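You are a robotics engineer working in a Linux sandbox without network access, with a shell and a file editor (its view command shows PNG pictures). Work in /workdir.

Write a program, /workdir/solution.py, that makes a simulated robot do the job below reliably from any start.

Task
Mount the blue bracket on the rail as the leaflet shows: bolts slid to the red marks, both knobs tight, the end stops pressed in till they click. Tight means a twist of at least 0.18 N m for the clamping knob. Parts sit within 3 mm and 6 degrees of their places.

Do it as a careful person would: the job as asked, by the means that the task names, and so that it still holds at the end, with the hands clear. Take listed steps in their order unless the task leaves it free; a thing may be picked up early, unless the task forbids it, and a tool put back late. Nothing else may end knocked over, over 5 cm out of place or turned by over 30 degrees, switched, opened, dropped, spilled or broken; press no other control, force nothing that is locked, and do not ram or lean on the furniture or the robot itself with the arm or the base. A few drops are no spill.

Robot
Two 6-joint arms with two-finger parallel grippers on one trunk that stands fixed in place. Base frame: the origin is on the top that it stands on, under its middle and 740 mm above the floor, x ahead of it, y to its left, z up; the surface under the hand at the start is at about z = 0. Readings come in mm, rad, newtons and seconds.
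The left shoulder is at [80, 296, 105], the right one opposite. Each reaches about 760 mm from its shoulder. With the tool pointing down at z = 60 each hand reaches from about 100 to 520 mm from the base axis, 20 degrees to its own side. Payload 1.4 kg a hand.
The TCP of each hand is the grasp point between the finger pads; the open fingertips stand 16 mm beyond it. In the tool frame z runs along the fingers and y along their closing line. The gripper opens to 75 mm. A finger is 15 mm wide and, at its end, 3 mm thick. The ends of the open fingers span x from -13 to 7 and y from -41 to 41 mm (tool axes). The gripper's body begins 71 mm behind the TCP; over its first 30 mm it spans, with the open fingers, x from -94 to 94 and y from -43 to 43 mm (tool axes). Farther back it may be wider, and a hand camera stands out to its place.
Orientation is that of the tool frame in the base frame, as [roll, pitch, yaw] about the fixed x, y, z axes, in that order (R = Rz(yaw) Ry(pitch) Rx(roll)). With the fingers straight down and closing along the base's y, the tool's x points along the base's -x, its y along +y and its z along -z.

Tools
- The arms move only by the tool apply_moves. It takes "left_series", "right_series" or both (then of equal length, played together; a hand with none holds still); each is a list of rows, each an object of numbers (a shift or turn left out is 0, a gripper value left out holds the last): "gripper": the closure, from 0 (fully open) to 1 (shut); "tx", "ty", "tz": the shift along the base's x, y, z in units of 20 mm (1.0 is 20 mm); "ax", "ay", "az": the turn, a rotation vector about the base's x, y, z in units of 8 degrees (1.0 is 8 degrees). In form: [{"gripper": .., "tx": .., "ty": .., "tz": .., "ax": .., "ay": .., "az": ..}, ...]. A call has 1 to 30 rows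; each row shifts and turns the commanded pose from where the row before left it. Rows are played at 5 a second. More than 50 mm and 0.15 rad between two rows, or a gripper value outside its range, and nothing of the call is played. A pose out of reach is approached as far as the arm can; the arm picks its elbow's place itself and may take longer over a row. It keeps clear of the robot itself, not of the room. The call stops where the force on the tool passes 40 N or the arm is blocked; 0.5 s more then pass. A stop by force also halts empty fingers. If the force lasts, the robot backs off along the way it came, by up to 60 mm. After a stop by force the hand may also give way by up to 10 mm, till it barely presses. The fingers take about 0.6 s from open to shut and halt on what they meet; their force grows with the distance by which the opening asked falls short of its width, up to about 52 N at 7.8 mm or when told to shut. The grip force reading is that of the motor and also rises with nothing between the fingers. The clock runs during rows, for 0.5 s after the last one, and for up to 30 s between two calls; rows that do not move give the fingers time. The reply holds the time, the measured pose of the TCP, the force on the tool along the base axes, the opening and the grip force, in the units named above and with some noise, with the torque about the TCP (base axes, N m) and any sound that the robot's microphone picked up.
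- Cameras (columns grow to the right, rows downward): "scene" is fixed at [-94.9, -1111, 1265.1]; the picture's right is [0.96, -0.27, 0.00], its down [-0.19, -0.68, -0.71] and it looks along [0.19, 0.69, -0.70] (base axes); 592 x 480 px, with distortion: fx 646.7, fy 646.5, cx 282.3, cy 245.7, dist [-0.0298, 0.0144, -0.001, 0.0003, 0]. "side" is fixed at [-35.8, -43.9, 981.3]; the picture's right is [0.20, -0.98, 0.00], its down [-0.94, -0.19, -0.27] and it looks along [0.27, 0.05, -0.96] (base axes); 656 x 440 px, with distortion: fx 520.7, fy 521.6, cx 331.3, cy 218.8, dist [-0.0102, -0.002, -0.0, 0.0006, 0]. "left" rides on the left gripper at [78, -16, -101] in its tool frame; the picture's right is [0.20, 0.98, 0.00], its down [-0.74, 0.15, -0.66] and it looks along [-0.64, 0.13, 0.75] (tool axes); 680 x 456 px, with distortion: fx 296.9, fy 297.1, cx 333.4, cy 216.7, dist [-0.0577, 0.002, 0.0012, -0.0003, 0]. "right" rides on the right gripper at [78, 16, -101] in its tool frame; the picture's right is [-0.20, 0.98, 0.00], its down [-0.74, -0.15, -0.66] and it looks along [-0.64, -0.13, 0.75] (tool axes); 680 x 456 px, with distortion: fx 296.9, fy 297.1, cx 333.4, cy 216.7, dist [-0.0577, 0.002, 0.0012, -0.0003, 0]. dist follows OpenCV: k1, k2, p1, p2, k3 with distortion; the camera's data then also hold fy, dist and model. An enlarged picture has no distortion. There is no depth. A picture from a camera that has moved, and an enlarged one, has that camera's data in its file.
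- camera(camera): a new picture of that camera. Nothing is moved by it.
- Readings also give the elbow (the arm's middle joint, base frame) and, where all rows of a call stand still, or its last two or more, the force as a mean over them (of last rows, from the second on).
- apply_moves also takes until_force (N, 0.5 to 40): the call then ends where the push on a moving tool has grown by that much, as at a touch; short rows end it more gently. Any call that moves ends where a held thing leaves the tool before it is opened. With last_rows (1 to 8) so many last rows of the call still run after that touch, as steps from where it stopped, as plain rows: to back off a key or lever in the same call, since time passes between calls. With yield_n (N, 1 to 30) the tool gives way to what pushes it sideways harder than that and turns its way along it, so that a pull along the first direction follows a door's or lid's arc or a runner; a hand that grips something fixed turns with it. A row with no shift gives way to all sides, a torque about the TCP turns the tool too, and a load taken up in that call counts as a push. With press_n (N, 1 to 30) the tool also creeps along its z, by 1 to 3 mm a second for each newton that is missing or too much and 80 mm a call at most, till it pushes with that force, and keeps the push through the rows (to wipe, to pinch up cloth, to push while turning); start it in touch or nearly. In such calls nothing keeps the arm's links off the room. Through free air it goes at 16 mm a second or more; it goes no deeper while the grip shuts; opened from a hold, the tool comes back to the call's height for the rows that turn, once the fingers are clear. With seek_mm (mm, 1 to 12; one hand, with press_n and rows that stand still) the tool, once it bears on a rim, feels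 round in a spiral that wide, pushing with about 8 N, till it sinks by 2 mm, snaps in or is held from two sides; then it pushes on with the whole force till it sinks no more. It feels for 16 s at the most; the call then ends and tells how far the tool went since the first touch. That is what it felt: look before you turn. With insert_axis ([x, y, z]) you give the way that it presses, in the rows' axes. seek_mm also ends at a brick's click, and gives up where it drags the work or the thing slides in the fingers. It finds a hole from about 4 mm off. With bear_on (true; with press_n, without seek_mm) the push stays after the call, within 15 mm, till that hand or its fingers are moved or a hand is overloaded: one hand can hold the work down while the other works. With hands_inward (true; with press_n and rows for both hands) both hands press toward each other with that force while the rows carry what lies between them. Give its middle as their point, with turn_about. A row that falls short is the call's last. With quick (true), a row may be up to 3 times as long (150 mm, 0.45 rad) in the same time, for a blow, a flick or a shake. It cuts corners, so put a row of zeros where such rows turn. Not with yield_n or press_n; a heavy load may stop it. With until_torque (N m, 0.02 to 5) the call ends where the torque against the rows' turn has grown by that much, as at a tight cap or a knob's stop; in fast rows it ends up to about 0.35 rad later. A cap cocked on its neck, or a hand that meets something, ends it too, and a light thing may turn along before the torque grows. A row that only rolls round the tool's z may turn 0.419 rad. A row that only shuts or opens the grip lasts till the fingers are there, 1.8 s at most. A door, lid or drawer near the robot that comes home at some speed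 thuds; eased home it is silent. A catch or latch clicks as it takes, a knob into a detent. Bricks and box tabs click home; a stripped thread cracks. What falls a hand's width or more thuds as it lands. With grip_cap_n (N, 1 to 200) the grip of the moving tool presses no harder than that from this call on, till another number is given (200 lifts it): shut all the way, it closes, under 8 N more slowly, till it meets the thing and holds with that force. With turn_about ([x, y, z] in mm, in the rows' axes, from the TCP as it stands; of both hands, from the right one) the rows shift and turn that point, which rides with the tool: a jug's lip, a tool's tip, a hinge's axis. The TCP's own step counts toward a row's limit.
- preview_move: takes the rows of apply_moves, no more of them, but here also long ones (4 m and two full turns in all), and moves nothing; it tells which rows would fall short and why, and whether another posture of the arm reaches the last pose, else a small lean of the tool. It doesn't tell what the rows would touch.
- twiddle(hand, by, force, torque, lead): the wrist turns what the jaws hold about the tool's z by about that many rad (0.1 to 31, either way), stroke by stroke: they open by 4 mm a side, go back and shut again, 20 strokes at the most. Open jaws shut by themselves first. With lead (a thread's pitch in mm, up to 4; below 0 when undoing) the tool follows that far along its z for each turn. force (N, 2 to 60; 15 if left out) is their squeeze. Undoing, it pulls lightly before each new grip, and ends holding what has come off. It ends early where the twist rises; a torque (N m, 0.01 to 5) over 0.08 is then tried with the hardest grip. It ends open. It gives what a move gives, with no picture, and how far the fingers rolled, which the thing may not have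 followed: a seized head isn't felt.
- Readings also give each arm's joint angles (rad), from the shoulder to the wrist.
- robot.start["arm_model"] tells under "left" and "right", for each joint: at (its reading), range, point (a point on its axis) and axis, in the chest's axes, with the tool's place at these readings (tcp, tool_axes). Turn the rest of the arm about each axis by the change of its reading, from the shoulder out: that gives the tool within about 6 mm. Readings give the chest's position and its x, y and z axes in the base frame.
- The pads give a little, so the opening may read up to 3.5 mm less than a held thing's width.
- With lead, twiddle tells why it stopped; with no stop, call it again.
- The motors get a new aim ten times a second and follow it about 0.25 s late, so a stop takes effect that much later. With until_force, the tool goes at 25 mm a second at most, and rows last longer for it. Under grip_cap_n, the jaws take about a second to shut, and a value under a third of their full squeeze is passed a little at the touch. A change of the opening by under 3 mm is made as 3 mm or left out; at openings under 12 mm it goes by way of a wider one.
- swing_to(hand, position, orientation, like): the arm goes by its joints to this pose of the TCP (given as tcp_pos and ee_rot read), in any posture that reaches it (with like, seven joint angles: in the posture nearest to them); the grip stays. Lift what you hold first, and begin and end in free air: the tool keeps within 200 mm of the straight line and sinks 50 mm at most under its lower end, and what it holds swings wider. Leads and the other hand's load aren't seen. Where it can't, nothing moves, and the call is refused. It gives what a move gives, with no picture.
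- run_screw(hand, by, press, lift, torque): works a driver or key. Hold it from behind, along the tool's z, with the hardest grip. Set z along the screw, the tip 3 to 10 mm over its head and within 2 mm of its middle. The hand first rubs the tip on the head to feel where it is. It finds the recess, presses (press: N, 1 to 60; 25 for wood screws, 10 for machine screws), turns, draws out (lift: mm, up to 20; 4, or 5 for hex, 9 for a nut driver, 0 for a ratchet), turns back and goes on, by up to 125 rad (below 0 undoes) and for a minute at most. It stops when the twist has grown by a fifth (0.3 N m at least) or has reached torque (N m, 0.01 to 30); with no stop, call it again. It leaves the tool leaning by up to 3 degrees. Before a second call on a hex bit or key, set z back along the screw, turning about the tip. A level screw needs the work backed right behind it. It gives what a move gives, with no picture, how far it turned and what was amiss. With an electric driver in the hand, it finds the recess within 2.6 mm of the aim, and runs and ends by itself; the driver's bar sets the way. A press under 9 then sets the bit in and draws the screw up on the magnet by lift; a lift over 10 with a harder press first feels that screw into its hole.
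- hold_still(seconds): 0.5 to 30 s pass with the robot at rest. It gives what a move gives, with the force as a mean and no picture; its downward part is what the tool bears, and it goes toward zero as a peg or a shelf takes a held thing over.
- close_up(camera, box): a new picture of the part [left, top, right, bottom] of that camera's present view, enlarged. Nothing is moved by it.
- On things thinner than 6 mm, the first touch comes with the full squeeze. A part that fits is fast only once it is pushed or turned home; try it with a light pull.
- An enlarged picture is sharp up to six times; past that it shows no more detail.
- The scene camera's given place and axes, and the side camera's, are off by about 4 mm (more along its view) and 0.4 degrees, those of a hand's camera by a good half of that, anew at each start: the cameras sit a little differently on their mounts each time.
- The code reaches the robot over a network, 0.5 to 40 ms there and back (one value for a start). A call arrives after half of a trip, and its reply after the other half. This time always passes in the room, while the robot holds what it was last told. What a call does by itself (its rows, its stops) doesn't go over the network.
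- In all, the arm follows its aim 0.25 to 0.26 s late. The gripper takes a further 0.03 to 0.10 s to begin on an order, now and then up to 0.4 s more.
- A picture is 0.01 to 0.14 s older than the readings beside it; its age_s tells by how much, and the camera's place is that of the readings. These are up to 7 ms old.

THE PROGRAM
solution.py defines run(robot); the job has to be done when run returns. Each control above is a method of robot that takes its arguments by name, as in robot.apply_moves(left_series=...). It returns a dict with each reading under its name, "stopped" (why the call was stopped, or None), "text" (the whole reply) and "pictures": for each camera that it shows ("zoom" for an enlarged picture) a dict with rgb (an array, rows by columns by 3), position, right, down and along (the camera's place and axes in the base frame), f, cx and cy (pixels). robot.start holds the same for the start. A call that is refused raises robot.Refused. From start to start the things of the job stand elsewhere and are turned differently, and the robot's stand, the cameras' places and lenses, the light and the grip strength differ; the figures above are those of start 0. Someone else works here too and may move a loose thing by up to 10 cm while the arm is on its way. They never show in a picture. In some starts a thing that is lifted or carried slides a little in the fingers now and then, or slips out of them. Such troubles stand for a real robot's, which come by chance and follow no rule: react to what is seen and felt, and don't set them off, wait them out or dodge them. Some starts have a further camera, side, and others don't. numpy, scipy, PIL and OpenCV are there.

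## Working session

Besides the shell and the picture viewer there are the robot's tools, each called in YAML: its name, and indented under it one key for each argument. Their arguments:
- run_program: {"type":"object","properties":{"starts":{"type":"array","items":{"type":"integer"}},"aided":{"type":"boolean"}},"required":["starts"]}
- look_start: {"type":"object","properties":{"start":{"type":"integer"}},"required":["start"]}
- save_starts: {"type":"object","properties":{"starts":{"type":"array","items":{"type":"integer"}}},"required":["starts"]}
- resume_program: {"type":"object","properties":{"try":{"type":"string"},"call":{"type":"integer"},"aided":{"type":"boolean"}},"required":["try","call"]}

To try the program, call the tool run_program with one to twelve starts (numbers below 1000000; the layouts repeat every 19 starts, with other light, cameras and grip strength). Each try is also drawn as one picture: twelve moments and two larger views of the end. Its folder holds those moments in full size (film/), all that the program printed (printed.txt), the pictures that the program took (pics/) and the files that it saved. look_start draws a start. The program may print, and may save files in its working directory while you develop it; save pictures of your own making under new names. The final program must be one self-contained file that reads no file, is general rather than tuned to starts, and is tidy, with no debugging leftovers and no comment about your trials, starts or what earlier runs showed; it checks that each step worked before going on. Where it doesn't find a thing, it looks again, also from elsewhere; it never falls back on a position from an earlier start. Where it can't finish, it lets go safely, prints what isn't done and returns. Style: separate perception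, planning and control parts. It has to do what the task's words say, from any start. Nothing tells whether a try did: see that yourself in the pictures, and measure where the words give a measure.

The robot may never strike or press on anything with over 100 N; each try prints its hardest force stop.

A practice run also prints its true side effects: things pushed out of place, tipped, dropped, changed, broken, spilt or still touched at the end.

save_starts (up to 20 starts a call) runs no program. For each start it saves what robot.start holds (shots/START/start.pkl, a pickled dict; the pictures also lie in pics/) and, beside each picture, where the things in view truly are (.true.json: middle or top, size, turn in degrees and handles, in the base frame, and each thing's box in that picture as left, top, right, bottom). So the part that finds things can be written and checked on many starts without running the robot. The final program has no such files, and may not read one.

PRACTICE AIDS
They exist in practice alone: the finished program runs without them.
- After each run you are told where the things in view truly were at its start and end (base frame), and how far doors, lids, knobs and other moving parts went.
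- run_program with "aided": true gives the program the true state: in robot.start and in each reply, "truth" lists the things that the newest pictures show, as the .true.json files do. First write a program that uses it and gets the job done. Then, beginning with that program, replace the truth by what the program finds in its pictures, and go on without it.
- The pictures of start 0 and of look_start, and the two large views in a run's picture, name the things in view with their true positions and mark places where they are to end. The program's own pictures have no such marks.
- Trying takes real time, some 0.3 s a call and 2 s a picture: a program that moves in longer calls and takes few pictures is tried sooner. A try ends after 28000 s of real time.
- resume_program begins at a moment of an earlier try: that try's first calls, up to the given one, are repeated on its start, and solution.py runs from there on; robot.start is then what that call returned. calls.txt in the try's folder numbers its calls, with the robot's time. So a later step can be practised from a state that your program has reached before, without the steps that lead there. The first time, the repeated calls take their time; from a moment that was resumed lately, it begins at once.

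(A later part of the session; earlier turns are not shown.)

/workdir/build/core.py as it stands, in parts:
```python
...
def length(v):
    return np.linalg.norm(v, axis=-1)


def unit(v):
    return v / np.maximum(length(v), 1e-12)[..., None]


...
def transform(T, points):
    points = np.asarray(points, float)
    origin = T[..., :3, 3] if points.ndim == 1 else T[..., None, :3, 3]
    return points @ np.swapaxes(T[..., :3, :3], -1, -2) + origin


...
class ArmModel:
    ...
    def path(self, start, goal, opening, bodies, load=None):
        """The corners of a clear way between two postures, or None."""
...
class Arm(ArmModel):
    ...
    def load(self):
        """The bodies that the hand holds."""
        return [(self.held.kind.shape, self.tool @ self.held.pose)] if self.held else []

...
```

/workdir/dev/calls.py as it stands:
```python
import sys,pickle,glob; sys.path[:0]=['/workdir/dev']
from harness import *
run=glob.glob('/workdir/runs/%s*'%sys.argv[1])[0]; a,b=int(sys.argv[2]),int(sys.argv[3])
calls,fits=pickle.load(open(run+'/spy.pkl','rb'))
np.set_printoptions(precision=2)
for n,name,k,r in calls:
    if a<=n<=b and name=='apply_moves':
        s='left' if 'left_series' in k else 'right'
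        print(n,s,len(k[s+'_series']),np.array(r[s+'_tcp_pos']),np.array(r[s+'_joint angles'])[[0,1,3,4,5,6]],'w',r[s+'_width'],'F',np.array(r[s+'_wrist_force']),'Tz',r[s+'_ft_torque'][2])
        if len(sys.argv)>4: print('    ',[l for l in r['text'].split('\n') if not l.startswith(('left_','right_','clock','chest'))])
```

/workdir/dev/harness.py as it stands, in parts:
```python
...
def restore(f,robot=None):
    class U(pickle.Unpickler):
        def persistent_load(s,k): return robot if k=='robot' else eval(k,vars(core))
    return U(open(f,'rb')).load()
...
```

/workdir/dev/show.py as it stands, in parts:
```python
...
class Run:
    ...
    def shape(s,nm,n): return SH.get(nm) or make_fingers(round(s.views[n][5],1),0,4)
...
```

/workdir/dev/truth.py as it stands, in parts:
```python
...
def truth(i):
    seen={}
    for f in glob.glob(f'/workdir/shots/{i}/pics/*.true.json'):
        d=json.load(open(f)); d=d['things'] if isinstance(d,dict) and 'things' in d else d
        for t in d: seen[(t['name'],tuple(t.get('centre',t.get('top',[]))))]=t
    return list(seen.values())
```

run_program:
  starts: [21,24,25,26,29,30,32,33,34,35,36,38]

```text
start 21: the program ran to its end; ended at 2377 s after 1534 calls; force stops 0; side effects: none; picture: runs/029_start21/film.png
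truly, at the start (base frame, mm): slotted rail middle [234.0, -8.0, 27.0], turned 5.0 degrees; angle bracket middle [297.0, -205.0, 35.0], turned -90.0 degrees; short slot bolt middle [284.0, 217.0, 28.0], turned 81.0 degrees; gold washer middle [227.0, 318.0, 23.0], turned -106.0 degrees; short slot bolt middle [355.0, 305.0, 6.0], turned 163.0 degrees; gold washer middle [208.0, 250.0, 23.0], turned -106.0 degrees; clamping knob middle [142.0, -172.0, 14.0], turned -173.0 degrees; end stop middle [237.0, -315.0, 24.0], turned -90.0 degrees; clamping knob middle [207.0, -214.0, 24.0], turned -65.0 degrees; end stop middle [297.0, -315.0, 24.0], turned -90.0 degrees; short bolt board middle [253.0, 300.0, 12.0], turned -106.0 degrees; bracket board middle [265.0, -240.0, 10.0], turned -90.0 degrees; rail leaflet middle [514.0, 116.0, 133.0], turned -96.0 degrees
truly, at the end (base frame, mm): slotted rail middle [234.0, -8.0, 27.0], turned 5.0 degrees; angle bracket middle [234.0, -2.0, 77.0], turned 5.0 degrees; short slot bolt middle [197.0, -11.0, 59.0], turned 1.0 degrees; gold washer middle [197.0, -11.0, 61.0], turned -127.0 degrees; short slot bolt middle [272.0, -4.0, 59.0], turned 1.0 degrees; gold washer middle [272.0, -4.0, 61.0], turned 75.0 degrees; clamping knob middle [197.0, -11.0, 75.0], turned 58.0 degrees; end stop middle [312.0, -1.0, 58.0], turned 5.0 degrees; clamping knob middle [272.0, -4.0, 75.0], turned 77.0 degrees; end stop middle [156.0, -15.0, 58.0], turned 5.0 degrees; blue cloth middle [135.0, -682.0, 20.0], its own corners [[141.0, -562.0, 1.0], [179.0, -674.0, 3.0], [58.0, -740.0, 1.0], [79.0, -615.0, 1.0]], 29% lying open; short bolt board middle [253.0, 301.0, 12.0], turned -106.0 degrees; bracket board middle [264.0, -240.0,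 10.0], turned -90.0 degrees
undone []

start 24: the program ran to its end; ended at 1248 s after 685 calls; force stops 0; side effects: none; picture: runs/029_start24/film.png
truly, at the start (base frame, mm): slotted rail middle [215.0, 2.0, 27.0], turned -17.0 degrees; angle bracket middle [338.0, -167.0, 34.0], turned -2.0 degrees; short slot bolt middle [255.0, 206.0, 28.0], turned 153.0 degrees; gold washer middle [230.0, 320.0, 23.0], turned -99.0 degrees; short slot bolt middle [217.0, 372.0, 28.0], turned 31.0 degrees; gold washer middle [219.0, 251.0, 23.0], turned -99.0 degrees; clamping knob middle [230.0, -183.0, 24.0], turned 83.0 degrees; end stop middle [237.0, -315.0, 24.0], turned -90.0 degrees; clamping knob middle [225.0, -239.0, 24.0], turned -90.0 degrees; end stop middle [297.0, -315.0, 24.0], turned -90.0 degrees; short bolt board middle [258.0, 306.0, 12.0], turned -99.0 degrees; bracket board middle [265.0, -240.0, 10.0], turned -90.0 degrees; rail leaflet middle [518.0, 116.0, 133.0], turned -106.0 degrees
truly, at the end (base frame, mm): slotted rail middle [215.0, 2.0, 27.0], turned -17.0 degrees; angle bracket middle [216.0, 8.0, 77.0], turned -17.0 degrees; short slot bolt middle [252.0, -9.0, 58.0], turned -17.0 degrees; gold washer middle [259.0, 490.0, 2.0], turned 174.0 degrees; short slot bolt middle [180.0, 13.0, 58.0], turned -17.0 degrees; gold washer middle [252.0, -9.0, 61.0], turned 68.0 degrees; clamping knob middle [230.0, -183.0, 24.0], turned 83.0 degrees; end stop middle [237.0, -315.0, 24.0], turned -90.0 degrees; end stop middle [297.0, -315.0, 24.0], turned -90.0 degrees; blue cloth middle [135.0, -682.0, 20.0], its own corners [[141.0, -562.0, 1.0], [179.0, -674.0, 3.0], [58.0, -740.0, 1.0], [79.0, -615.0, 1.0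]], 29% lying open; short bolt board middle [258.0, 306.0, 12.0], turned -99.0 degrees; bracket board middle [265.0, -240.0, 10.0], turned -90.0 degrees
undone [('washer', -1), ('knob', -1), ('knob', 1), ('end stop', -1), ('end stop', 1)]

start 25: the program ran to its end; ended at 2056 s after 1390 calls; force stops 0; side effects: none; picture: runs/029_start25/film.png
truly, at the start (base frame, mm): slotted rail middle [268.0, -78.0, 27.0], turned 149.0 degrees; angle bracket middle [332.0, -296.0, 35.0], turned -134.0 degrees; short slot bolt middle [247.0, 306.0, 6.0], turned -49.0 degrees; gold washer middle [236.0, 180.0, 23.0], turned -74.0 degrees; short slot bolt middle [202.0, 232.0, 28.0], turned -101.0 degrees; gold washer middle [255.0, 113.0, 23.0], turned -74.0 degrees; clamping knob middle [225.0, -271.0, 24.0], turned -90.0 degrees; end stop middle [237.0, -415.0, 24.0], turned -90.0 degrees; clamping knob middle [227.0, -354.0, 24.0], turned -81.0 degrees; end stop middle [297.0, -415.0, 24.0], turned -90.0 degrees; bracket board middle [265.0, -340.0, 10.0], turned -90.0 degrees; short bolt board middle [268.0, 179.0, 12.0], turned -74.0 degrees; rail leaflet middle [555.0, -87.0, 133.0], turned -84.0 degrees
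truly, at the end (base frame, mm): slotted rail middle [268.0, -78.0, 27.0], turned 149.0 degrees; angle bracket middle [264.0, -82.0, 77.0], turned 149.0 degrees; short slot bolt middle [235.0, -58.0, 59.0], turned -35.0 degrees; gold washer middle [301.0, -98.0, 61.0], turned 115.0 degrees; short slot bolt middle [302.0, -98.0, 59.0], turned -35.0 degrees; gold washer middle [234.0, -59.0, 61.0], turned 69.0 degrees; clamping knob middle [235.0, -58.0, 75.0], turned 81.0 degrees; end stop middle [335.0, -118.0, 58.0], turned -30.0 degrees; clamping knob middle [302.0, -98.0, 75.0], turned 42.0 degrees; end stop middle [201.0, -38.0, 58.0], turned -31.0 degrees; blue cloth middle [135.0, -782.0, 20.0], its own corners [[141.0, -662.0, 1.0], [179.0, -774.0, 3.0], [58.0, -840.0, 1.0], [79.0, -715.0, 1.0]], 29% lying open; bracket board middle [265.0, -340.0, 10.0], turned -90.0 degrees; short bolt board middle [268.0, 179.0, 12.0], turned -74.0 degrees
undone []

start 26: the program ran to its end; ended at 1300 s after 670 calls; force stops 0; side effects: none; picture: runs/029_start26/film.png
truly, at the start (base frame, mm): slotted rail middle [192.0, -2.0, 27.0], turned -40.0 degrees; angle bracket middle [297.0, -205.0, 35.0], turned -90.0 degrees; short slot bolt middle [339.0, 339.0, 9.0], turned -73.0 degrees; gold washer middle [209.0, 323.0, 23.0], turned -67.0 degrees; short slot bolt middle [266.0, 323.0, 28.0], turned -173.0 degrees; gold washer middle [236.0, 258.0, 23.0], turned -67.0 degrees; clamping knob middle [225.0, -171.0, 24.0], turned -90.0 degrees; end stop middle [237.0, -315.0, 24.0], turned -90.0 degrees; clamping knob middle [238.0, -260.0, 24.0], turned -114.0 degrees; end stop middle [297.0, -315.0, 24.0], turned -90.0 degrees;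 bracket board middle [265.0, -240.0, 10.0], turned -90.0 degrees; short bolt board middle [241.0, 325.0, 12.0], turned -67.0 degrees; rail leaflet middle [542.0, 110.0, 133.0], turned -103.0 degrees
truly, at the end (base frame, mm): slotted rail middle [192.0, -2.0, 27.0], turned -40.0 degrees; angle bracket middle [196.0, 2.0, 77.0], turned -41.0 degrees; short slot bolt middle [221.0, -27.0, 58.0], turned -40.0 degrees; gold washer middle [341.0, 458.0, 2.0], turned -3.0 degrees; short slot bolt middle [164.0, 22.0, 58.0], turned 140.0 degrees; gold washer middle [221.0, -27.0, 61.0], turned 178.0 degrees; clamping knob middle [225.0, -171.0, 24.0], turned -90.0 degrees; end stop middle [237.0, -315.0, 24.0], turned -90.0 degrees; clamping knob middle [238.0, -260.0, 24.0], turned -114.0 degrees; end stop middle [297.0, -315.0, 24.0], turned -90.0 degrees; blue cloth middle [135.0, -682.0, 20.0], its own corners [[141.0, -562.0, 1.0], [179.0, -674.0, 3.0], [58.0, -740.0, 1.0], [79.0, -615.0, 1.0]], 29% lying open; short bolt board middle [240.0, 326.0, 12.0], turned -67.0 degrees; bracket board middle [265.0, -240.0, 10.0], turned -90.0 degrees
undone [('washer', -1), ('knob', -1), ('knob', 1), ('end stop', -1), ('end stop', 1)]

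start 29: the program ran to its end; ended at 2010 s after 1381 calls; force stops 0; side effects: none; picture: runs/029_start29/film.png
truly, at the start (base frame, mm): slotted rail middle [200.0, -19.0, 27.0], turned 170.0 degrees; angle bracket middle [288.0, -193.0, 35.0], turned 73.0 degrees; short slot bolt middle [271.0, 310.0, 28.0], turned 152.0 degrees; gold washer middle [182.0, 327.0, 23.0], turned -83.0 degrees; short slot bolt middle [236.0, 395.0, 28.0], turned -170.0 degrees; gold washer middle [190.0, 258.0, 23.0], turned -83.0 degrees; clamping knob middle [175.0, -171.0, 24.0], turned -90.0 degrees; end stop middle [187.0, -315.0, 24.0], turned -90.0 degrees; clamping knob middle [185.0, -226.0, 24.0], turned 149.0 degrees; end stop middle [288.0, -307.0, 15.0], turned 0.0 degrees; short bolt board middle [213.0, 321.0, 12.0], turned -83.0 degrees; bracket board middle [215.0, -240.0, 10.0], turned -90.0 degrees; rail leaflet middle [527.0, -2.0, 133.0], turned -86.0 degrees
truly, at the end (base frame, mm): slotted rail middle [200.0, -19.0, 27.0], turned 170.0 degrees; angle bracket middle [201.0, -24.0, 77.0], turned 170.0 degrees; short slot bolt middle [236.0, -26.0, 59.0], turned -15.0 degrees; gold washer middle [162.0, -13.0, 61.0], turned -121.0 degrees; short slot bolt middle [162.0, -12.0, 59.0], turned 166.0 degrees; gold washer middle [237.0, -26.0, 61.0], turned -86.0 degrees; clamping knob middle [162.0, -12.0, 75.0], turned -93.0 degrees; end stop middle [123.0, -5.0, 58.0], turned -10.0 degrees; clamping knob middle [236.0, -26.0, 75.0], turned -86.0 degrees; end stop middle [289.0, -308.0, 14.0], turned 0.0 degrees; blue cloth middle [85.0, -682.0, 20.0], its own corners [[91.0, -562.0, 1.0], [129.0, -674.0, 3.0], [8.0, -740.0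, 1.0], [29.0, -615.0, 1.0]], 29% lying open; short bolt board middle [212.0, 321.0, 12.0], turned -84.0 degrees; bracket board middle [215.0, -240.0, 10.0], turned -90.0 degrees
undone [('end stop', -1)]

start 30: the program ran to its end; ended at 1434 s after 799 calls; force stops 0; side effects: none; picture: runs/029_start30/film.png
truly, at the start (base frame, mm): slotted rail middle [273.0, 28.0, 27.0], turned 14.0 degrees; angle bracket middle [320.0, -130.0, 35.0], turned 45.0 degrees; short slot bolt middle [212.0, 405.0, 28.0], turned -167.0 degrees; gold washer middle [232.0, 324.0, 23.0], turned -79.0 degrees; short slot bolt middle [327.0, 246.0, 28.0], turned -158.0 degrees; gold washer middle [245.0, 255.0, 23.0], turned -79.0 degrees; clamping knob middle [209.0, -91.0, 24.0], turned -95.0 degrees; end stop middle [237.0, -265.0, 24.0], turned -90.0 degrees; clamping knob middle [225.0, -189.0, 24.0], turned -90.0 degrees; end stop middle [326.0, -262.0, 19.0], turned 18.0 degrees; short bolt board middle [263.0, 320.0, 12.0], turned -79.0 degrees; bracket board middle [265.0, -190.0, 10.0], turned -90.0 degrees; rail leaflet middle [576.0, 96.0, 133.0], turned -91.0 degrees; blue cloth middle [135.0, -632.0, 20.0], its own corners [[141.0, -512.0, 1.0], [179.0, -624.0, 3.0], [58.0, -690.0, 1.0], [79.0, -565.0, 1.0]], 29% lying open
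truly, at the end (base frame, mm): slotted rail middle [273.0, 28.0, 27.0], turned 14.0 degrees; angle bracket middle [272.0, 34.0, 77.0], turned 14.0 degrees; short slot bolt middle [241.0, 20.0, 58.0], turned 14.0 degrees; gold washer middle [312.0, 37.0, 61.0], turned 84.0 degrees; short slot bolt middle [311.0, 37.0, 58.0], turned 13.0 degrees; gold washer middle [230.0, 497.0, 2.0], turned -80.0 degrees; clamping knob middle [209.0, -91.0, 24.0], turned -95.0 degrees; end stop middle [237.0, -265.0, 24.0], turned -90.0 degrees; clamping knob middle [225.0, -189.0, 24.0], turned -90.0 degrees; end stop middle [326.0, -262.0, 19.0], turned 17.0 degrees; blue cloth middle [135.0, -632.0, 20.0], its own corners [[141.0, -512.0, 1.0], [179.0, -624.0, 3.0], [58.0, -690.0, 1.0], [79.0, -565.0, 1.0]], 29% lying open; short bolt board middle [263.0, 320.0, 12.0], turned -79.0 degrees; bracket board middle [265.0, -190.0, 10.0], turned -90.0 degrees
undone [('washer', -1), ('knob', -1), ('knob', 1), ('end stop', -1), ('end stop', 1)]

start 32: the program ran to its end; ended at 2723 s after 1585 calls; force stops 0; side effects: none; picture: runs/029_start32/film.png
truly, at the start (base frame, mm): slotted rail middle [236.0, 40.0, 27.0], turned -4.0 degrees; angle bracket middle [325.0, -260.0, 35.0], turned 139.0 degrees; short slot bolt middle [326.0, 254.0, 28.0], turned 96.0 degrees; gold washer middle [238.0, 246.0, 23.0], turned -87.0 degrees; short slot bolt middle [223.0, 111.0, 6.0], turned -90.0 degrees; gold washer middle [242.0, 176.0, 23.0], turned -87.0 degrees; clamping knob middle [184.0, -192.0, 15.0], turned -90.0 degrees; end stop middle [237.0, -365.0, 24.0], turned -90.0 degrees; clamping knob middle [225.0, -289.0, 24.0], turned -90.0 degrees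; end stop middle [297.0, -365.0, 24.0], turned -90.0 degrees; bracket board middle [265.0, -290.0, 10.0], turned -90.0 degrees; short bolt board middle [269.0, 238.0, 12.0], turned -87.0 degrees; rail leaflet middle [532.0, -20.0, 133.0], turned -99.0 degrees
truly, at the end (base frame, mm): slotted rail middle [236.0, 40.0, 27.0], turned -4.0 degrees; angle bracket middle [238.0, 46.0, 77.0], turned -4.0 degrees; short slot bolt middle [199.0, 43.0, 59.0], turned -8.0 degrees; gold washer middle [275.0, 37.0, 61.0], turned -117.0 degrees; short slot bolt middle [275.0, 37.0, 59.0], turned 172.0 degrees; gold washer middle [200.0, 43.0, 61.0], turned 132.0 degrees; clamping knob middle [199.0, 42.0, 75.0], turned 116.0 degrees; end stop middle [314.0, 35.0, 58.0], turned -3.0 degrees; clamping knob middle [275.0, 37.0, 75.0], turned 74.0 degrees; end stop middle [158.0, 45.0, 58.0], turned 177.0 degrees; blue cloth middle [135.0, -732.0, 20.0], its own corners [[141.0, -612.0, 1.0], [179.0, -724.0, 3.0], [58.0, -790.0, 1.0], [79.0, -665.0, 1.0]], 29% lying open; bracket board middle [265.0, -290.0, 10.0], turned -90.0 degrees; short bolt board middle [269.0, 238.0, 12.0], turned -87.0 degrees
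undone []

start 33: the program ran to its end; ended at 1894 s after 1258 calls; force stops 0; side effects: none; picture: runs/029_start33/film.png
truly, at the start (base frame, mm): slotted rail middle [279.0, -21.0, 27.0], turned -179.0 degrees; angle bracket middle [297.0, -205.0, 35.0], turned -90.0 degrees; short slot bolt middle [258.0, 322.0, 28.0], turned -139.0 degrees; gold washer middle [231.0, 285.0, 23.0], turned -95.0 degrees; short slot bolt middle [261.0, 362.0, 28.0], turned -140.0 degrees; gold washer middle [225.0, 215.0, 23.0], turned -95.0 degrees; clamping knob middle [208.0, -182.0, 24.0], turned -92.0 degrees; end stop middle [237.0, -315.0, 24.0], turned -90.0 degrees; clamping knob middle [225.0, -239.0, 24.0], turned -90.0 degrees; end stop middle [297.0, -315.0, 24.0], turned -90.0 degrees; short bolt board middle [261.0, 272.0, 12.0], turned -95.0 degrees; bracket board middle [265.0, -240.0, 10.0], turned -90.0 degrees; rail leaflet middle [554.0, 100.0, 133.0], turned -87.0 degrees
truly, at the end (base frame, mm): slotted rail middle [279.0, -21.0, 27.0], turned -179.0 degrees; angle bracket middle [279.0, -27.0, 77.0], turned -179.0 degrees; short slot bolt middle [316.0, -20.0, 59.0], turned 177.0 degrees; gold washer middle [316.0, -20.0, 61.0], turned -78.0 degrees; short slot bolt middle [241.0, -22.0, 59.0], turned 177.0 degrees; gold washer middle [242.0, -22.0, 61.0], turned -57.0 degrees; clamping knob middle [241.0, -22.0, 75.0], turned -35.0 degrees; end stop middle [357.0, -20.0, 58.0], turned -1.0 degrees; clamping knob middle [316.0, -20.0, 75.0], turned 53.0 degrees; end stop middle [201.0, -22.0, 58.0], turned 1.0 degrees; blue cloth middle [135.0, -682.0, 20.0], its own corners [[141.0, -562.0, 1.0], [179.0, -674.0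, 3.0], [58.0, -740.0, 1.0], [79.0, -615.0, 1.0]], 29% lying open; short bolt board middle [260.0, 272.0, 12.0], turned -95.0 degrees; bracket board middle [265.0, -240.0, 10.0], turned -90.0 degrees
undone []

start 34: the program ran to its end; ended at 2589 s after 1549 calls; force stops 0; side effects: none; picture: runs/029_start34/film.png
truly, at the start (base frame, mm): slotted rail middle [196.0, 116.0, 27.0], turned -4.0 degrees; angle bracket middle [247.0, -224.0, 35.0], turned -111.0 degrees; short slot bolt middle [263.0, 324.0, 28.0], turned -163.0 degrees; gold washer middle [180.0, 295.0, 23.0], turned -90.0 degrees; short slot bolt middle [171.0, 423.0, 9.0], turned 12.0 degrees; gold washer middle [180.0, 225.0, 23.0], turned -90.0 degrees; clamping knob middle [88.0, -148.0, 12.0], turned 131.0 degrees; end stop middle [187.0, -315.0, 24.0], turned -90.0 degrees; clamping knob middle [175.0, -239.0, 24.0], turned -90.0 degrees; end stop middle [247.0, -315.0, 24.0], turned -90.0 degrees; short bolt board middle [210.0, 285.0, 12.0], turned -90.0 degrees; rail leaflet middle [513.0, 101.0, 133.0], turned -97.0 degrees; bracket board middle [215.0, -240.0, 10.0], turned -90.0 degrees
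truly, at the end (base frame, mm): slotted rail middle [196.0, 116.0, 27.0], turned -4.0 degrees; angle bracket middle [195.0, 121.0, 77.0], turned -4.0 degrees; short slot bolt middle [159.0, 119.0, 59.0], turned 172.0 degrees; gold washer middle [159.0, 119.0, 61.0], turned 144.0 degrees; short slot bolt middle [234.0, 113.0, 59.0], turned 172.0 degrees; gold washer middle [235.0, 113.0, 61.0], turned 164.0 degrees; clamping knob middle [159.0, 119.0, 75.0], turned -152.0 degrees; end stop middle [118.0, 121.0, 58.0], turned 173.0 degrees; clamping knob middle [234.0, 113.0, 75.0], turned 96.0 degrees; end stop middle [274.0, 111.0, 58.0], turned -4.0 degrees; blue cloth middle [85.0, -682.0, 20.0], its own corners [[91.0, -562.0, 1.0], [129.0, -674.0, 3.0], [8.0, -740.0, 1.0], [29.0, -615.0, 1.0]], 29% lying open; short bolt board middle [209.0, 285.0, 12.0], turned -90.0 degrees; bracket board middle [215.0, -240.0, 10.0], turned -90.0 degrees
undone []

start 35: the program ran to its end; ended at 1828 s after 1129 calls; force stops 0; side effects: none; picture: runs/029_start35/film.png
truly, at the start (base frame, mm): slotted rail middle [237.0, 2.0, 27.0], turned -33.0 degrees; angle bracket middle [350.0, -234.0, 32.0], turned 128.0 degrees; short slot bolt middle [268.0, 344.0, 28.0], turned 110.0 degrees; gold washer middle [207.0, 274.0, 23.0], turned -76.0 degrees; short slot bolt middle [302.0, 187.0, 28.0], turned 99.0 degrees; gold washer middle [224.0, 206.0, 23.0], turned -76.0 degrees; clamping knob middle [225.0, -221.0, 24.0], turned -90.0 degrees; end stop middle [237.0, -365.0, 24.0], turned -90.0 degrees; clamping knob middle [225.0, -289.0, 24.0], turned -90.0 degrees; end stop middle [297.0, -365.0, 24.0], turned -90.0 degrees; bracket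 board middle [265.0, -290.0, 10.0], turned -90.0 degrees; short bolt board middle [238.0, 271.0, 12.0], turned -76.0 degrees; rail leaflet middle [542.0, 43.0, 133.0], turned -92.0 degrees
truly, at the end (base frame, mm): slotted rail middle [237.0, 2.0, 27.0], turned -33.0 degrees; angle bracket middle [240.0, 7.0, 77.0], turned -33.0 degrees; gold washer middle [269.0, -19.0, 61.0], turned 95.0 degrees; short slot bolt middle [270.0, -19.0, 59.0], turned 145.0 degrees; gold washer middle [207.0, 22.0, 61.0], turned 134.0 degrees; clamping knob middle [270.0, -19.0, 75.0], turned 23.0 degrees; end stop middle [302.0, -41.0, 58.0], turned 148.0 degrees; clamping knob middle [206.0, 22.0, 75.0], turned 85.0 degrees; end stop middle [172.0, 45.0, 58.0], turned 147.0 degrees; blue cloth middle [135.0, -732.0, 20.0], its own corners [[141.0, -612.0, 1.0], [179.0, -724.0, 3.0], [58.0, -790.0, 1.0], [79.0, -665.0, 1.0]], 29% lying open; short bolt board middle [238.0, 272.0, 12.0], turned -76.0 degrees; bracket board middle [265.0, -290.0, 10.0], turned -90.0 degrees
undone []

start 36: the program ran to its end; ended at 2141 s after 1364 calls; force stops 0; side effects: none; picture: runs/029_start36/film.png
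truly, at the start (base frame, mm): slotted rail middle [225.0, 5.0, 27.0], turned -50.0 degrees; angle bracket middle [308.0, -195.0, 35.0], turned 85.0 degrees; short slot bolt middle [302.0, 347.0, 28.0], turned 74.0 degrees; gold washer middle [212.0, 285.0, 23.0], turned -107.0 degrees; short slot bolt middle [218.0, 328.0, 28.0], turned 104.0 degrees; gold washer middle [191.0, 218.0, 23.0], turned -107.0 degrees; clamping knob middle [186.0, -178.0, 15.0], turned 90.0 degrees; end stop middle [237.0, -315.0, 24.0], turned -90.0 degrees; clamping knob middle [225.0, -239.0, 24.0], turned -90.0 degrees; end stop middle [297.0, -315.0, 24.0], turned -90.0 degrees; bracket board middle [265.0, -240.0, 10.0], turned -90.0 degrees; short bolt board middle [237.0, 267.0, 12.0], turned -107.0 degrees; rail leaflet middle [555.0, 80.0, 133.0], turned -99.0 degrees
truly, at the end (base frame, mm): slotted rail middle [225.0, 5.0, 27.0], turned -50.0 degrees; angle bracket middle [228.0, 9.0, 77.0], turned -50.0 degrees; short slot bolt middle [200.0, 35.0, 59.0], turned -54.0 degrees; gold washer middle [201.0, 35.0, 61.0], turned 148.0 degrees; short slot bolt middle [249.0, -24.0, 59.0], turned -54.0 degrees; gold washer middle [250.0, -24.0, 61.0], turned 47.0 degrees; clamping knob middle [200.0, 35.0, 75.0], turned -23.0 degrees; end stop middle [275.0, -54.0, 58.0], turned -50.0 degrees; clamping knob middle [249.0, -24.0, 75.0], turned 20.0 degrees; end stop middle [175.0, 65.0, 58.0], turned -50.0 degrees; blue cloth middle [135.0, -682.0, 20.0], its own corners [[141.0, -562.0, 1.0], [179.0, -674.0, 3.0], [58.0, -740.0, 1.0], [79.0, -615.0, 1.0]], 29% lying open; short bolt board middle [237.0, 267.0, 12.0], turned -107.0 degrees; bracket board middle [265.0,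 -240.0, 10.0], turned -90.0 degrees
undone []

start 38: the program ran to its end; ended at 1650 s after 1076 calls; force stops 0; side effects: none; picture: runs/029_start38/film.png
truly, at the start (base frame, mm): slotted rail middle [198.0, 47.0, 27.0], turned 179.0 degrees; angle bracket middle [297.0, -205.0, 35.0], turned -90.0 degrees; short slot bolt middle [326.0, 322.0, 28.0], turned 74.0 degrees; gold washer middle [226.0, 305.0, 23.0], turned -111.0 degrees; short slot bolt middle [286.0, 302.0, 28.0], turned -78.0 degrees; gold washer middle [201.0, 239.0, 23.0], turned -111.0 degrees; clamping knob middle [209.0, -149.0, 24.0], turned -54.0 degrees; end stop middle [237.0, -315.0, 24.0], turned -90.0 degrees; clamping knob middle [236.0, -262.0, 24.0], turned 109.0 degrees; end stop middle [297.0, -315.0, 24.0], turned -90.0 degrees; rail leaflet middle [541.0, 121.0, 133.0], turned -75.0 degrees; bracket board middle [265.0, -240.0, 10.0], turned -90.0 degrees; short bolt board middle [250.0, 285.0, 12.0], turned -111.0 degrees
truly, at the end (base frame, mm): slotted rail middle [198.0, 47.0, 27.0], turned 179.0 degrees; angle bracket middle [199.0, 41.0, 77.0], turned 179.0 degrees; short slot bolt middle [237.0, 46.0, 59.0], turned -5.0 degrees; gold washer middle [236.0, 46.0, 61.0], turned -106.0 degrees; short slot bolt middle [159.0, 48.0, 59.0], turned 175.0 degrees; gold washer middle [159.0, 47.0, 61.0], turned -100.0 degrees; clamping knob middle [159.0, 48.0, 75.0], turned 61.0 degrees; end stop middle [120.0, 48.0, 58.0], turned 180.0 degrees; clamping knob middle [237.0, 46.0, 75.0], turned -61.0 degrees; end stop middle [276.0, 46.0, 58.0], turned -1.0 degrees; blue cloth middle [135.0, -682.0, 20.0], its own corners [[141.0,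 -562.0, 1.0], [179.0, -674.0, 3.0], [58.0, -740.0, 1.0], [79.0, -615.0, 1.0]], 29% lying open; short bolt board middle [250.0, 285.0, 12.0], turned -111.0 degrees; bracket board middle [265.0, -240.0, 10.0], turned -90.0 degrees
undone []
```

```bash
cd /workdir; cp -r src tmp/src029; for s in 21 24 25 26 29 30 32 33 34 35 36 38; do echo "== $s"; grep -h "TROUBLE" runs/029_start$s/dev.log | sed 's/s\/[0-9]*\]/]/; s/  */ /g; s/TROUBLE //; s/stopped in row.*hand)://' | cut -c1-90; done
```

```text
== 21
[133 248] the bolt isn't where it was
[251 514] the bolt isn't where it was
[380 749] the washer can't be brought to its place in this grasp
[471 933] the washer can't be brought to its place in this grasp
[1043 1743] the hand can't be held steady over the knob
== 24
[340 591] the washer can't be brought to its place in this grasp
[396 700] the fingers missed the washer
[425 756] the fingers missed the washer
[454 812] the fingers missed the washer
[486 876] the fingers missed the washer
[527 948] the fingers missed the washer
[569 1022] the fingers missed the washer
[602 1086] the fingers missed the washer
[635 1148] the fingers missed the washer
[667 1207] the fingers missed the washer
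== 25
== 26
[371 707] the washer can't be brought to its place in this grasp
[413 793] the fingers missed the washer
[442 848] the fingers missed the washer
[471 903] the fingers missed the washer
[500 958] the fingers missed the washer
[529 1012] the fingers missed the washer
[559 1076] the fingers missed the washer
[592 1142] the fingers missed the washer
[622 1200] the fingers missed the washer
[652 1259] the fingers missed the washer
== 29
[1189 1636] no way to take the end stop
[1252 1748] no way to take the end stop
[1267 1775] no way to take the end stop
[1281 1806] no way to take the end stop
[1298 1838] no way to take the end stop
[1315 1877] no way to take the end stop
[1328 1902] no way to take the end stop
[1342 1930] no way to take the end stop
[1355 1956] no way to take the end stop
[1369 1983] no way to take the end stop
== 30
[319 531] the washer can't be brought to its place in this grasp
[396 686] the washer isn't where it was
[424 742] the fingers missed the washer
[464 820] the fingers missed the washer
[591 1035] the washer doesn't go on
[633 1123] the fingers missed the washer
[666 1186] the fingers missed the washer
[703 1252] the fingers missed the washer
[741 1320] the fingers missed the washer
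[781 1394] the fingers missed the washer
== 32
[294 595] the right arm stopped:  the held thing left the tool; the commanded pose is now 
[402 798] the washer can't be brought to its place in this grasp
[453 894] the washer isn't seen clearly
[487 953] the washer isn't seen clearly
[523 1020] the washer isn't seen clearly
[557 1074] the washer isn't seen clearly
[1086 1938] the knob doesn't go on
== 33
== 34
[997 1731] the knob doesn't go on
== 35
== 36
[181 336] the bolt can't be brought to its place in this grasp
[379 680] the washer can't be brought to its place in this grasp
== 38
```

```bash
cd /workdir && awk '{n=substr($1,2)+0} n>=326 && n<=397' runs/029_start24/dev.log | grep -v "    sight\|STEP" | sed 's/s\/[0-9]*\]/]/; s/  */ /g' | cut -c1-150; python dev/calls.py 029_start24 384 396; grep -h "at grasp\|width" runs/029_start26/dev.log | tail -8| cut -c1-100
```

```text
[326 562] mounted washer 1 1.03 [ 0.2 -1. 0.2 18.2 -18.2 -4.1]
[326 562] DONE washer 1
[326 562] plan washer left 3.7 end -1 lean 0 [230.4 319.5 76. ] 36.0 None
[330 572] locate WASHER pic 330 sup 0.65 col 0.83 strain 0.5 score 0.98 [230.2 319.7 26.6] tilt 2.0 0.1s
[330 572] settled WASHER pic 330 sup 0.65 col 0.83 strain 0.3 score 0.98 [231. 320.8 24.1] tilt 0.2 0.0s
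[330 572] plan washer left 2.2 end -1 lean 0 [230.3 320.1 76.1] 36.0 None
[333 578] reach [-0.12, -0.19, -0.99] [14.3 -0.1 -5.7 15.8 4.7 20.8]
[335 583] reach [-0.62, -0.28, -0.77] [14. -1.9 -2.8 13.9 4.1 20.9]
[336 584] at grasp [-1.3 -0.7 -2.9 -2.8 11.1 -1.5]
[337 585] width 23.2 24.0
[339 591] reach [0.09, 0.23, 0.15] [14.1 -1.2 -3.5 14.4 4.8 21.1]
[340 591] held 0.93 [ -1.3 -0.1 -3.8 -6.8 -65.6 -8.8]
[340 591] TROUBLE the washer can't be brought to its place in this grasp
[353 623] reach [-0.74, -0.69, 1.32] [-4.9 0.1 -5.6 9.1 -8.4 -0.7]
[359 633] locate WASHER pic 359 sup 0.61 col 0.83 strain 0.3 score 0.94 [260.7 494.2 9.6] tilt 2.5 0.1s
[359 633] settled WASHER pic 359 sup 0.61 col 0.83 strain 0.2 score 0.94 [259.1 495.1 13.1] tilt 0.2 0.0s
[372 661] plan washer left 3.9 end -1 lean 0 [258.1 495.1 67.7] 36.0 None
[376 671] locate WASHER pic 376 sup 0.60 col 0.82 strain 1.0 score 0.93 [260.1 492.7 8.7] tilt 3.6 0.1s
[376 671] settled WASHER pic 376 sup 0.59 col 0.83 strain 0.3 score 0.92 [258. 492.2 13. ] tilt 0.2 0.0s
[376 671] plan washer left 3.9 end -1 lean 0 [257. 491.9 67.6] 36.0 None
[379 674] locate WASHER pic 379 sup 0.58 col 0.82 strain 0.7 score 0.90 [260.2 492.2 10.1] tilt 2.5 0.1s
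[379 674] settled WASHER pic 379 sup 0.57 col 0.83 strain 0.2 score 0.90 [258.8 491.5 13.2] tilt 0.2 0.0s
[379 674] plan washer left 3.9 end -1 lean 0 [258. 490.9 67.8] 36.0 None
[382 677] locate WASHER pic 382 sup 0.59 col 0.82 strain 0.7 score 0.91 [259.7 491.9 10.3] tilt 2.4 0.1s
[382 677] settled WASHER pic 382 sup 0.57 col 0.82 strain 0.2 score 0.90 [258.6 490.9 13.3] tilt 0.2 0.0s
[382 677] plan washer left 3.9 end -1 lean 0 [257.9 490.1 67.8] 36.0 None
[385 681] locate WASHER pic 385 sup 0.58 col 0.82 strain 0.6 score 0.91 [259.7 491.7 10.3] tilt 2.6 0.1s
[385 681] settled WASHER pic 385 sup 0.58 col 0.82 strain 0.2 score 0.90 [258.9 490.4 13.4] tilt 0.2 0.0s
[385 681] plan washer left 3.9 end -1 lean 0 [258.4 489.5 67.9] 36.0 None
[388 684] locate WASHER pic 388 sup 0.56 col 0.82 strain 0.5 score 0.88 [260.4 491.4 10.5] tilt 2.5 0.1s
[388 684] settled WASHER pic 388 sup 0.55 col 0.82 strain 0.2 score 0.88 [260. 490. 13.4] tilt 0.2 0.0s
[388 684] plan washer left -54.7 end -1 lean 0 [259.5 489.1 68. ] 36.0 None
[391 690] reach [-0.32, 0.7, 3.76] [ -1.1 3.2 -16.7 19.8 3.2 5. ]
[392 692] reach [-0.36, -0.25, 0.45] [ -1.5 3. -17.1 21.1 2.6 4.3]
[394 697] reach [-0.41, -0.35, -0.72] [ -2. 2.2 -14.7 19.1 1.7 2.6]
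[395 699] at grasp [-1.5 -1.1 -3.7 -8.9 7.6 -3.2]
[396 700] width 0.0 24.0
[396 700] TROUBLE the fingers missed the washer
384 left 9 [255.  503.1  68.3] [-0.8   0.16  1.87  1.04  1.62  0.15] w 36.2 F [ 0.  -1.8 -1.1] Tz -0.01
386 left 1 [255.  503.1  68.3] [-0.8   0.16  1.87  1.04  1.62  0.15] w 36.2 F [-0.5 -0.9 -0.6] Tz 0.01
387 left 9 [255.  504.8  66.9] [-0.83  0.16  1.88  1.04  1.63  0.37] w 36.2 F [ 1.3 -0.4 -0.5] Tz 0.03
389 left 1 [255.  504.8  67. ] [-0.83  0.16  1.88  1.04  1.62  0.37] w 36.2 F [ 0.9  0.4 -0.6] Tz -0.03
390 left 7 [255.4 503.7  51.8] [-0.83  0.17  1.92  0.98  1.63  0.38] w 36.2 F [-0.8 -0.3 -0.4] Tz 0.04
391 left 11 [255.1 504.5  54.2] [-0.84  0.17  1.91  0.99  1.62  0.38] w 36.2 F [-0.1  0.9  0.7] Tz 0.03
392 left 11 [255.  503.5  51. ] [-0.83  0.17  1.93  0.97  1.62  0.37] w 36.2 F [-1.8 -0.7 -0.1] Tz 0.04
393 left 8 [254.2 503.1  24.7] [-0.84  0.2   2.    0.87  1.62  0.37] w 36.2 F [-0.8 -0.5  0.6] Tz 0.07
394 left 11 [254.6 503.3  25.9] [-0.84  0.2   2.    0.87  1.62  0.37] w 36.2 F [-0.3 -1.5  0.6] Tz -0.03
395 left 6 [253.4 502.5  22.7] [-0.83  0.21  2.    0.87  1.62  0.37] w 36.2 F [-0.6 -2.3  0. ] Tz -0.03
396 left 1 [253.6 502.9  22.8] [-0.84  0.21  2.    0.87  1.62  0.37] w 0.0 F [1.4 1.1 0.1] Tz 0.0
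[558 1074s/1299] at grasp [-0.7  0.3 -0.3  1.   2.6  0.9]
[559 1076s/1300] width 0.0 24.0
[591 1140s/1351] at grasp [-1.  -0.7 -0.8 -2.9  2.3  1.6]
[592 1142s/1352] width 0.0 24.0
[621 1200s/1395] at grasp [-0.5 -0.4 -0.9 -5.1  5.1  0.8]
[622 1200s/1395] width 0.0 24.0
[651 1258s/1436] at grasp [-0.8  0.1 -1.9 -1.7  1.   3. ]
[652 1259s/1437] width 0.0 24.0
```

```bash
cd /workdir && cat dev/truth.py; cat > dev/zerr.py <<'EOF'
"""zerr.py RUNPREFIX: errors of located parts against the start truth"""
import sys; sys.path.insert(0,'/workdir/dev')
from harness import *
from core import *
from truth import truth
NM={'BOLT':'short slot bolt','WASHER':'gold washer','KNOB':'clamping knob','STOP':'end stop','BRACKET':'angle bracket'}
allr={}
for run in sorted(glob.glob('/workdir/runs/%s*'%sys.argv[1])):
    st=int(run.split('start')[1]); tr=truth(st%19); calls,fits=pickle.load(open(run+'/spy.pkl','rb'))
    views={f[1]:f for f in fits if f[0]=='view'}; row={}
    for f in fits:
        if f[0]=='fit' and f[2]=='locate' and f[3] in NM and f[5]+0.4*f[6]>0.6:
            k=getattr(core,f[3]); c=transform(f[4],k.shape.centre); v=views[f[1][0]]; eye=v[3][:3,3]
            for t in tr:
                if t['name']==NM[f[3]] and length(np.array(t['centre'])[:2]-c[:2])<12:
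                    e=c-t['centre']; d=length(c-eye); key=(f[3],'near' if d<200 else 'far')
                    row.setdefault(key,[]).append(e[2]); allr.setdefault(key,[]).append(np.r_[e,d,e@unit(c-eye)/d*100])
    print(st,' '.join('%s%s %.1f'%(k[0][:2],k[1][0],np.median(v)) for k,v in sorted(row.items())))
for k,v in sorted(allr.items()): v=np.array(v); print(k,len(v),'median',np.median(v,0),'sd',v.std(0))
EOF
python dev/zerr.py 029
```

```text
import json,glob,numpy as np
def truth(i):
    seen={}
    for f in glob.glob(f'/workdir/shots/{i}/pics/*.true.json'):
        d=json.load(open(f)); d=d['things'] if isinstance(d,dict) and 'things' in d else d
        for t in d: seen[(t['name'],tuple(t.get('centre',t.get('top',[]))))]=t
    return list(seen.values())
21 BOf -2.1 BOn -0.8 BRf -0.5 BRn -0.0 KNf 0.0 KNn 1.1 STf -0.2 STn 1.3 WAf 0.3 WAn 3.0
24 BOf -2.7 BOn -0.3 BRf -0.2 BRn 0.6 KNf 0.1 STf 0.3 WAf 1.4 WAn 3.2
25 BOf -3.5 BOn 0.0 BRf 1.9 KNf -2.5 KNn 2.2 STf 1.0 STn 1.4 WAf -2.6 WAn 1.7
26 BOf -2.0 BOn -0.2 BRf -1.2 BRn -1.0 KNf 0.3 STf -1.7 WAf -1.2 WAn 2.6
29 BOf -2.6 BOn -1.7 BRf 1.7 BRn 0.9 KNf -2.3 KNn 1.3 STf 1.7 STn 3.5 WAf -1.7 WAn 1.8
30 BOf -3.5 BOn 0.7 BRf -3.4 BRn 0.6 KNf 3.2 STf -1.1 WAf -1.3 WAn 3.5
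32 BOf -4.5 BOn -1.7 BRf 1.2 BRn 1.6 KNf 1.6 KNn 1.9 STf 0.2 STn 2.0 WAf -3.4 WAn 2.0
33 BOf -4.0 BOn -0.6 BRf -0.3 BRn 0.4 KNf -2.4 KNn 0.7 STf -0.1 STn 1.0 WAf -2.6 WAn 1.5
34 BOf -0.2 BOn -0.1 BRf 0.4 BRn 1.0 KNf -6.8 KNn 2.2 STf 0.5 STn 1.9 WAf -0.4 WAn 3.3
35 BOf -3.5 BOn -1.2 BRf -2.0 BRn 1.1 KNf -0.9 KNn 1.6 STf 0.9 STn 1.6 WAf -0.1 WAn 1.5
36 BOf -1.7 BOn 1.5 BRf 0.1 BRn -1.6 KNf 0.5 KNn 0.2 STf -1.4 STn -0.5 WAf 1.4 WAn 2.8
38 BOf -3.3 BOn -0.0 BRf 1.2 BRn 2.2 KNf -1.4 KNn 2.6 STf 2.5 STn 3.6 WAf 0.5 WAn 2.6
('BOLT', 'far') 25 median [  0.9   2.3  -3.1 314.6   1.2] sd [ 1.4  2.7  2.3 34.8  0.9]
('BOLT', 'near') 25 median [  1.2   2.2  -0.2 177.3   0.8] sd [1.3 1.5 1.6 6.5 0.9]
('BRACKET', 'far') 15 median [  1.2  -2.3   0.1 344.9   0.3] sd [ 1.   2.2  2.  32.   0.7]
('BRACKET', 'near') 13 median [  0.6  -1.8   0.9 173.9  -0. ] sd [0.7 2.3 1.  6.9 0.6]
('KNOB', 'far') 19 median [  0.7  -1.9  -0.  296.6   0.1] sd [ 1.2  1.3  2.7 15.8  1. ]
('KNOB', 'near') 18 median [  0.7  -2.    1.7 171.6  -0.4] sd [1.1 1.2 0.9 7.  0.9]
('STOP', 'far') 33 median [  1.   -2.9   0.7 299.2   0.1] sd [ 1.1  1.1  1.6 26.4  0.6]
('STOP', 'near') 18 median [  0.7  -3.9   1.6 173.1   0.2] sd [0.8 1.2 1.3 4.4 0.8]
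('WASHER', 'far') 24 median [ -0.    0.8  -0.1 311.7  -0.1] sd [ 1.5  1.3  2.8 37.9  0.9]
('WASHER', 'near') 31 median [ -0.3   1.1   2.4 170.5  -1.3] sd [0.8 1.1 0.8 5.5 0.5]
```

```bash
cd /workdir && cat > /tmp/q.py <<'EOF'
import sys; sys.path.insert(0,'/workdir/dev')
from harness import *
from core import *
from truth import truth
for run in sorted(glob.glob('/workdir/runs/029*')):
    job=restore(run+'/end.pkl'); st=int(run.split('start')[1]); t=[t for t in truth(st%19) if t['name']=='slotted rail'][0]
    print(st,'rail err',job.scene.rail[:2,3]-t['centre'][:2],' | '.join('%s %s %s'%((a.chain.axes[0]*np.sign(a.chain.axes[0,2]))[:2]*1000,a.chain.points[0]-a.nominal.points[0],a.offsets[:3]*1000) for a in job.arms),len(job.scene.boards))
EOF
python /tmp/q.py
```

```text
21 rail err [ 0.3 -1.6] [-12. -10.] [-7.  -0.8 -1.1] [-2.6  6.6 -2.9] | [-9.8 14.6] [18.3 -5.3 -5.9] [-11.4   4.9  -6.5] 2
24 rail err [-1.1 -1.1] [-16.3  -7.2] [18.2 -0.7 -5.6] [-5.2  6.3 -2.4] | [-12.9   8.1] [ 8.1 -4.1 -2.5] [ 3.6  6.7 -4.5] 2
25 rail err [-0.  -0.3] [-19.1  -9.3] [ 9.1 -0.7 -4.3] [13.9  7.1  0.9] | [-6.4 10.6] [-30.2  -5.4   5.9] [ 0.1 10.6  5.5] 2
26 rail err [-1.2 -0.3] [-12.2  -8.3] [ 3.2  5.6 -3. ] [7.  0.3 0.7] | [-15.9   8.5] [-1.  -2.3 -1.4] [ 1.5 12.  -1.7] 2
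29 rail err [-1.   0.5] [-20.3  -8.4] [12.   3.5 -6.4] [-2.5  9.8 -4.9] | [-11.7  15.2] [-1.4  1.2 -2.9] [  6.9   3.9 -18.6] 2
30 rail err [0.2 0.2] [-10.3 -12.3] [15.8  2.1 -6.6] [ -2.6   5.4 -15.2] | [-18.5  13.4] [-28.    2.5   1.9] [ 3.3  7.5 -0.1] 2
32 rail err [-0.3 -0.3] [-1.2 -9.8] [ 5.5  3.  -5.7] [ -6.   -7.7 -13.4] | [-12.8  13.7] [ 3.2 -4.6 -0.6] [-5.8  7.3 -2.4] 2
33 rail err [0.8 0.5] [-7. -9.] [-5.6  2.6 -0.6] [-13.3   0.6   0.4] | [-16.    9.9] [-4.2  2.8 -6.3] [  4.1  11.2 -27. ] 2
34 rail err [-0.7 -1.4] [-10.3  -7.5] [ 1.6 -1.5 -2.4] [-3.8  5.4 -3.1] | [-6.9 13.2] [-10.4  -5.9   2.1] [-7.  -1.1 -2. ] 2
35 rail err [-0.2  0.1] [-12.6  -8. ] [ 4.9 -2.8 -7.9] [  9.6   1.  -13. ] | [-6.1  9.2] [-8.   1.5  0.1] [ 6.1  1.1 -5.1] 2
36 rail err [0.  0.5] [-12.7 -14.9] [16.5  3.7 -8. ] [ -4.5  -0.4 -11. ] | [-17.3   7.4] [-0.3 -0.5 -1.3] [-6.2 12.   4.5] 2
38 rail err [ 0.4 -1.2] [-14.4  -5.7] [ 4.3 -0.6 -3.3] [-9.1  4.3  1.3] | [-6.1 17. ] [-16.6  -5.4   1.3] [-9.7 -3.  -8.8] 2
```

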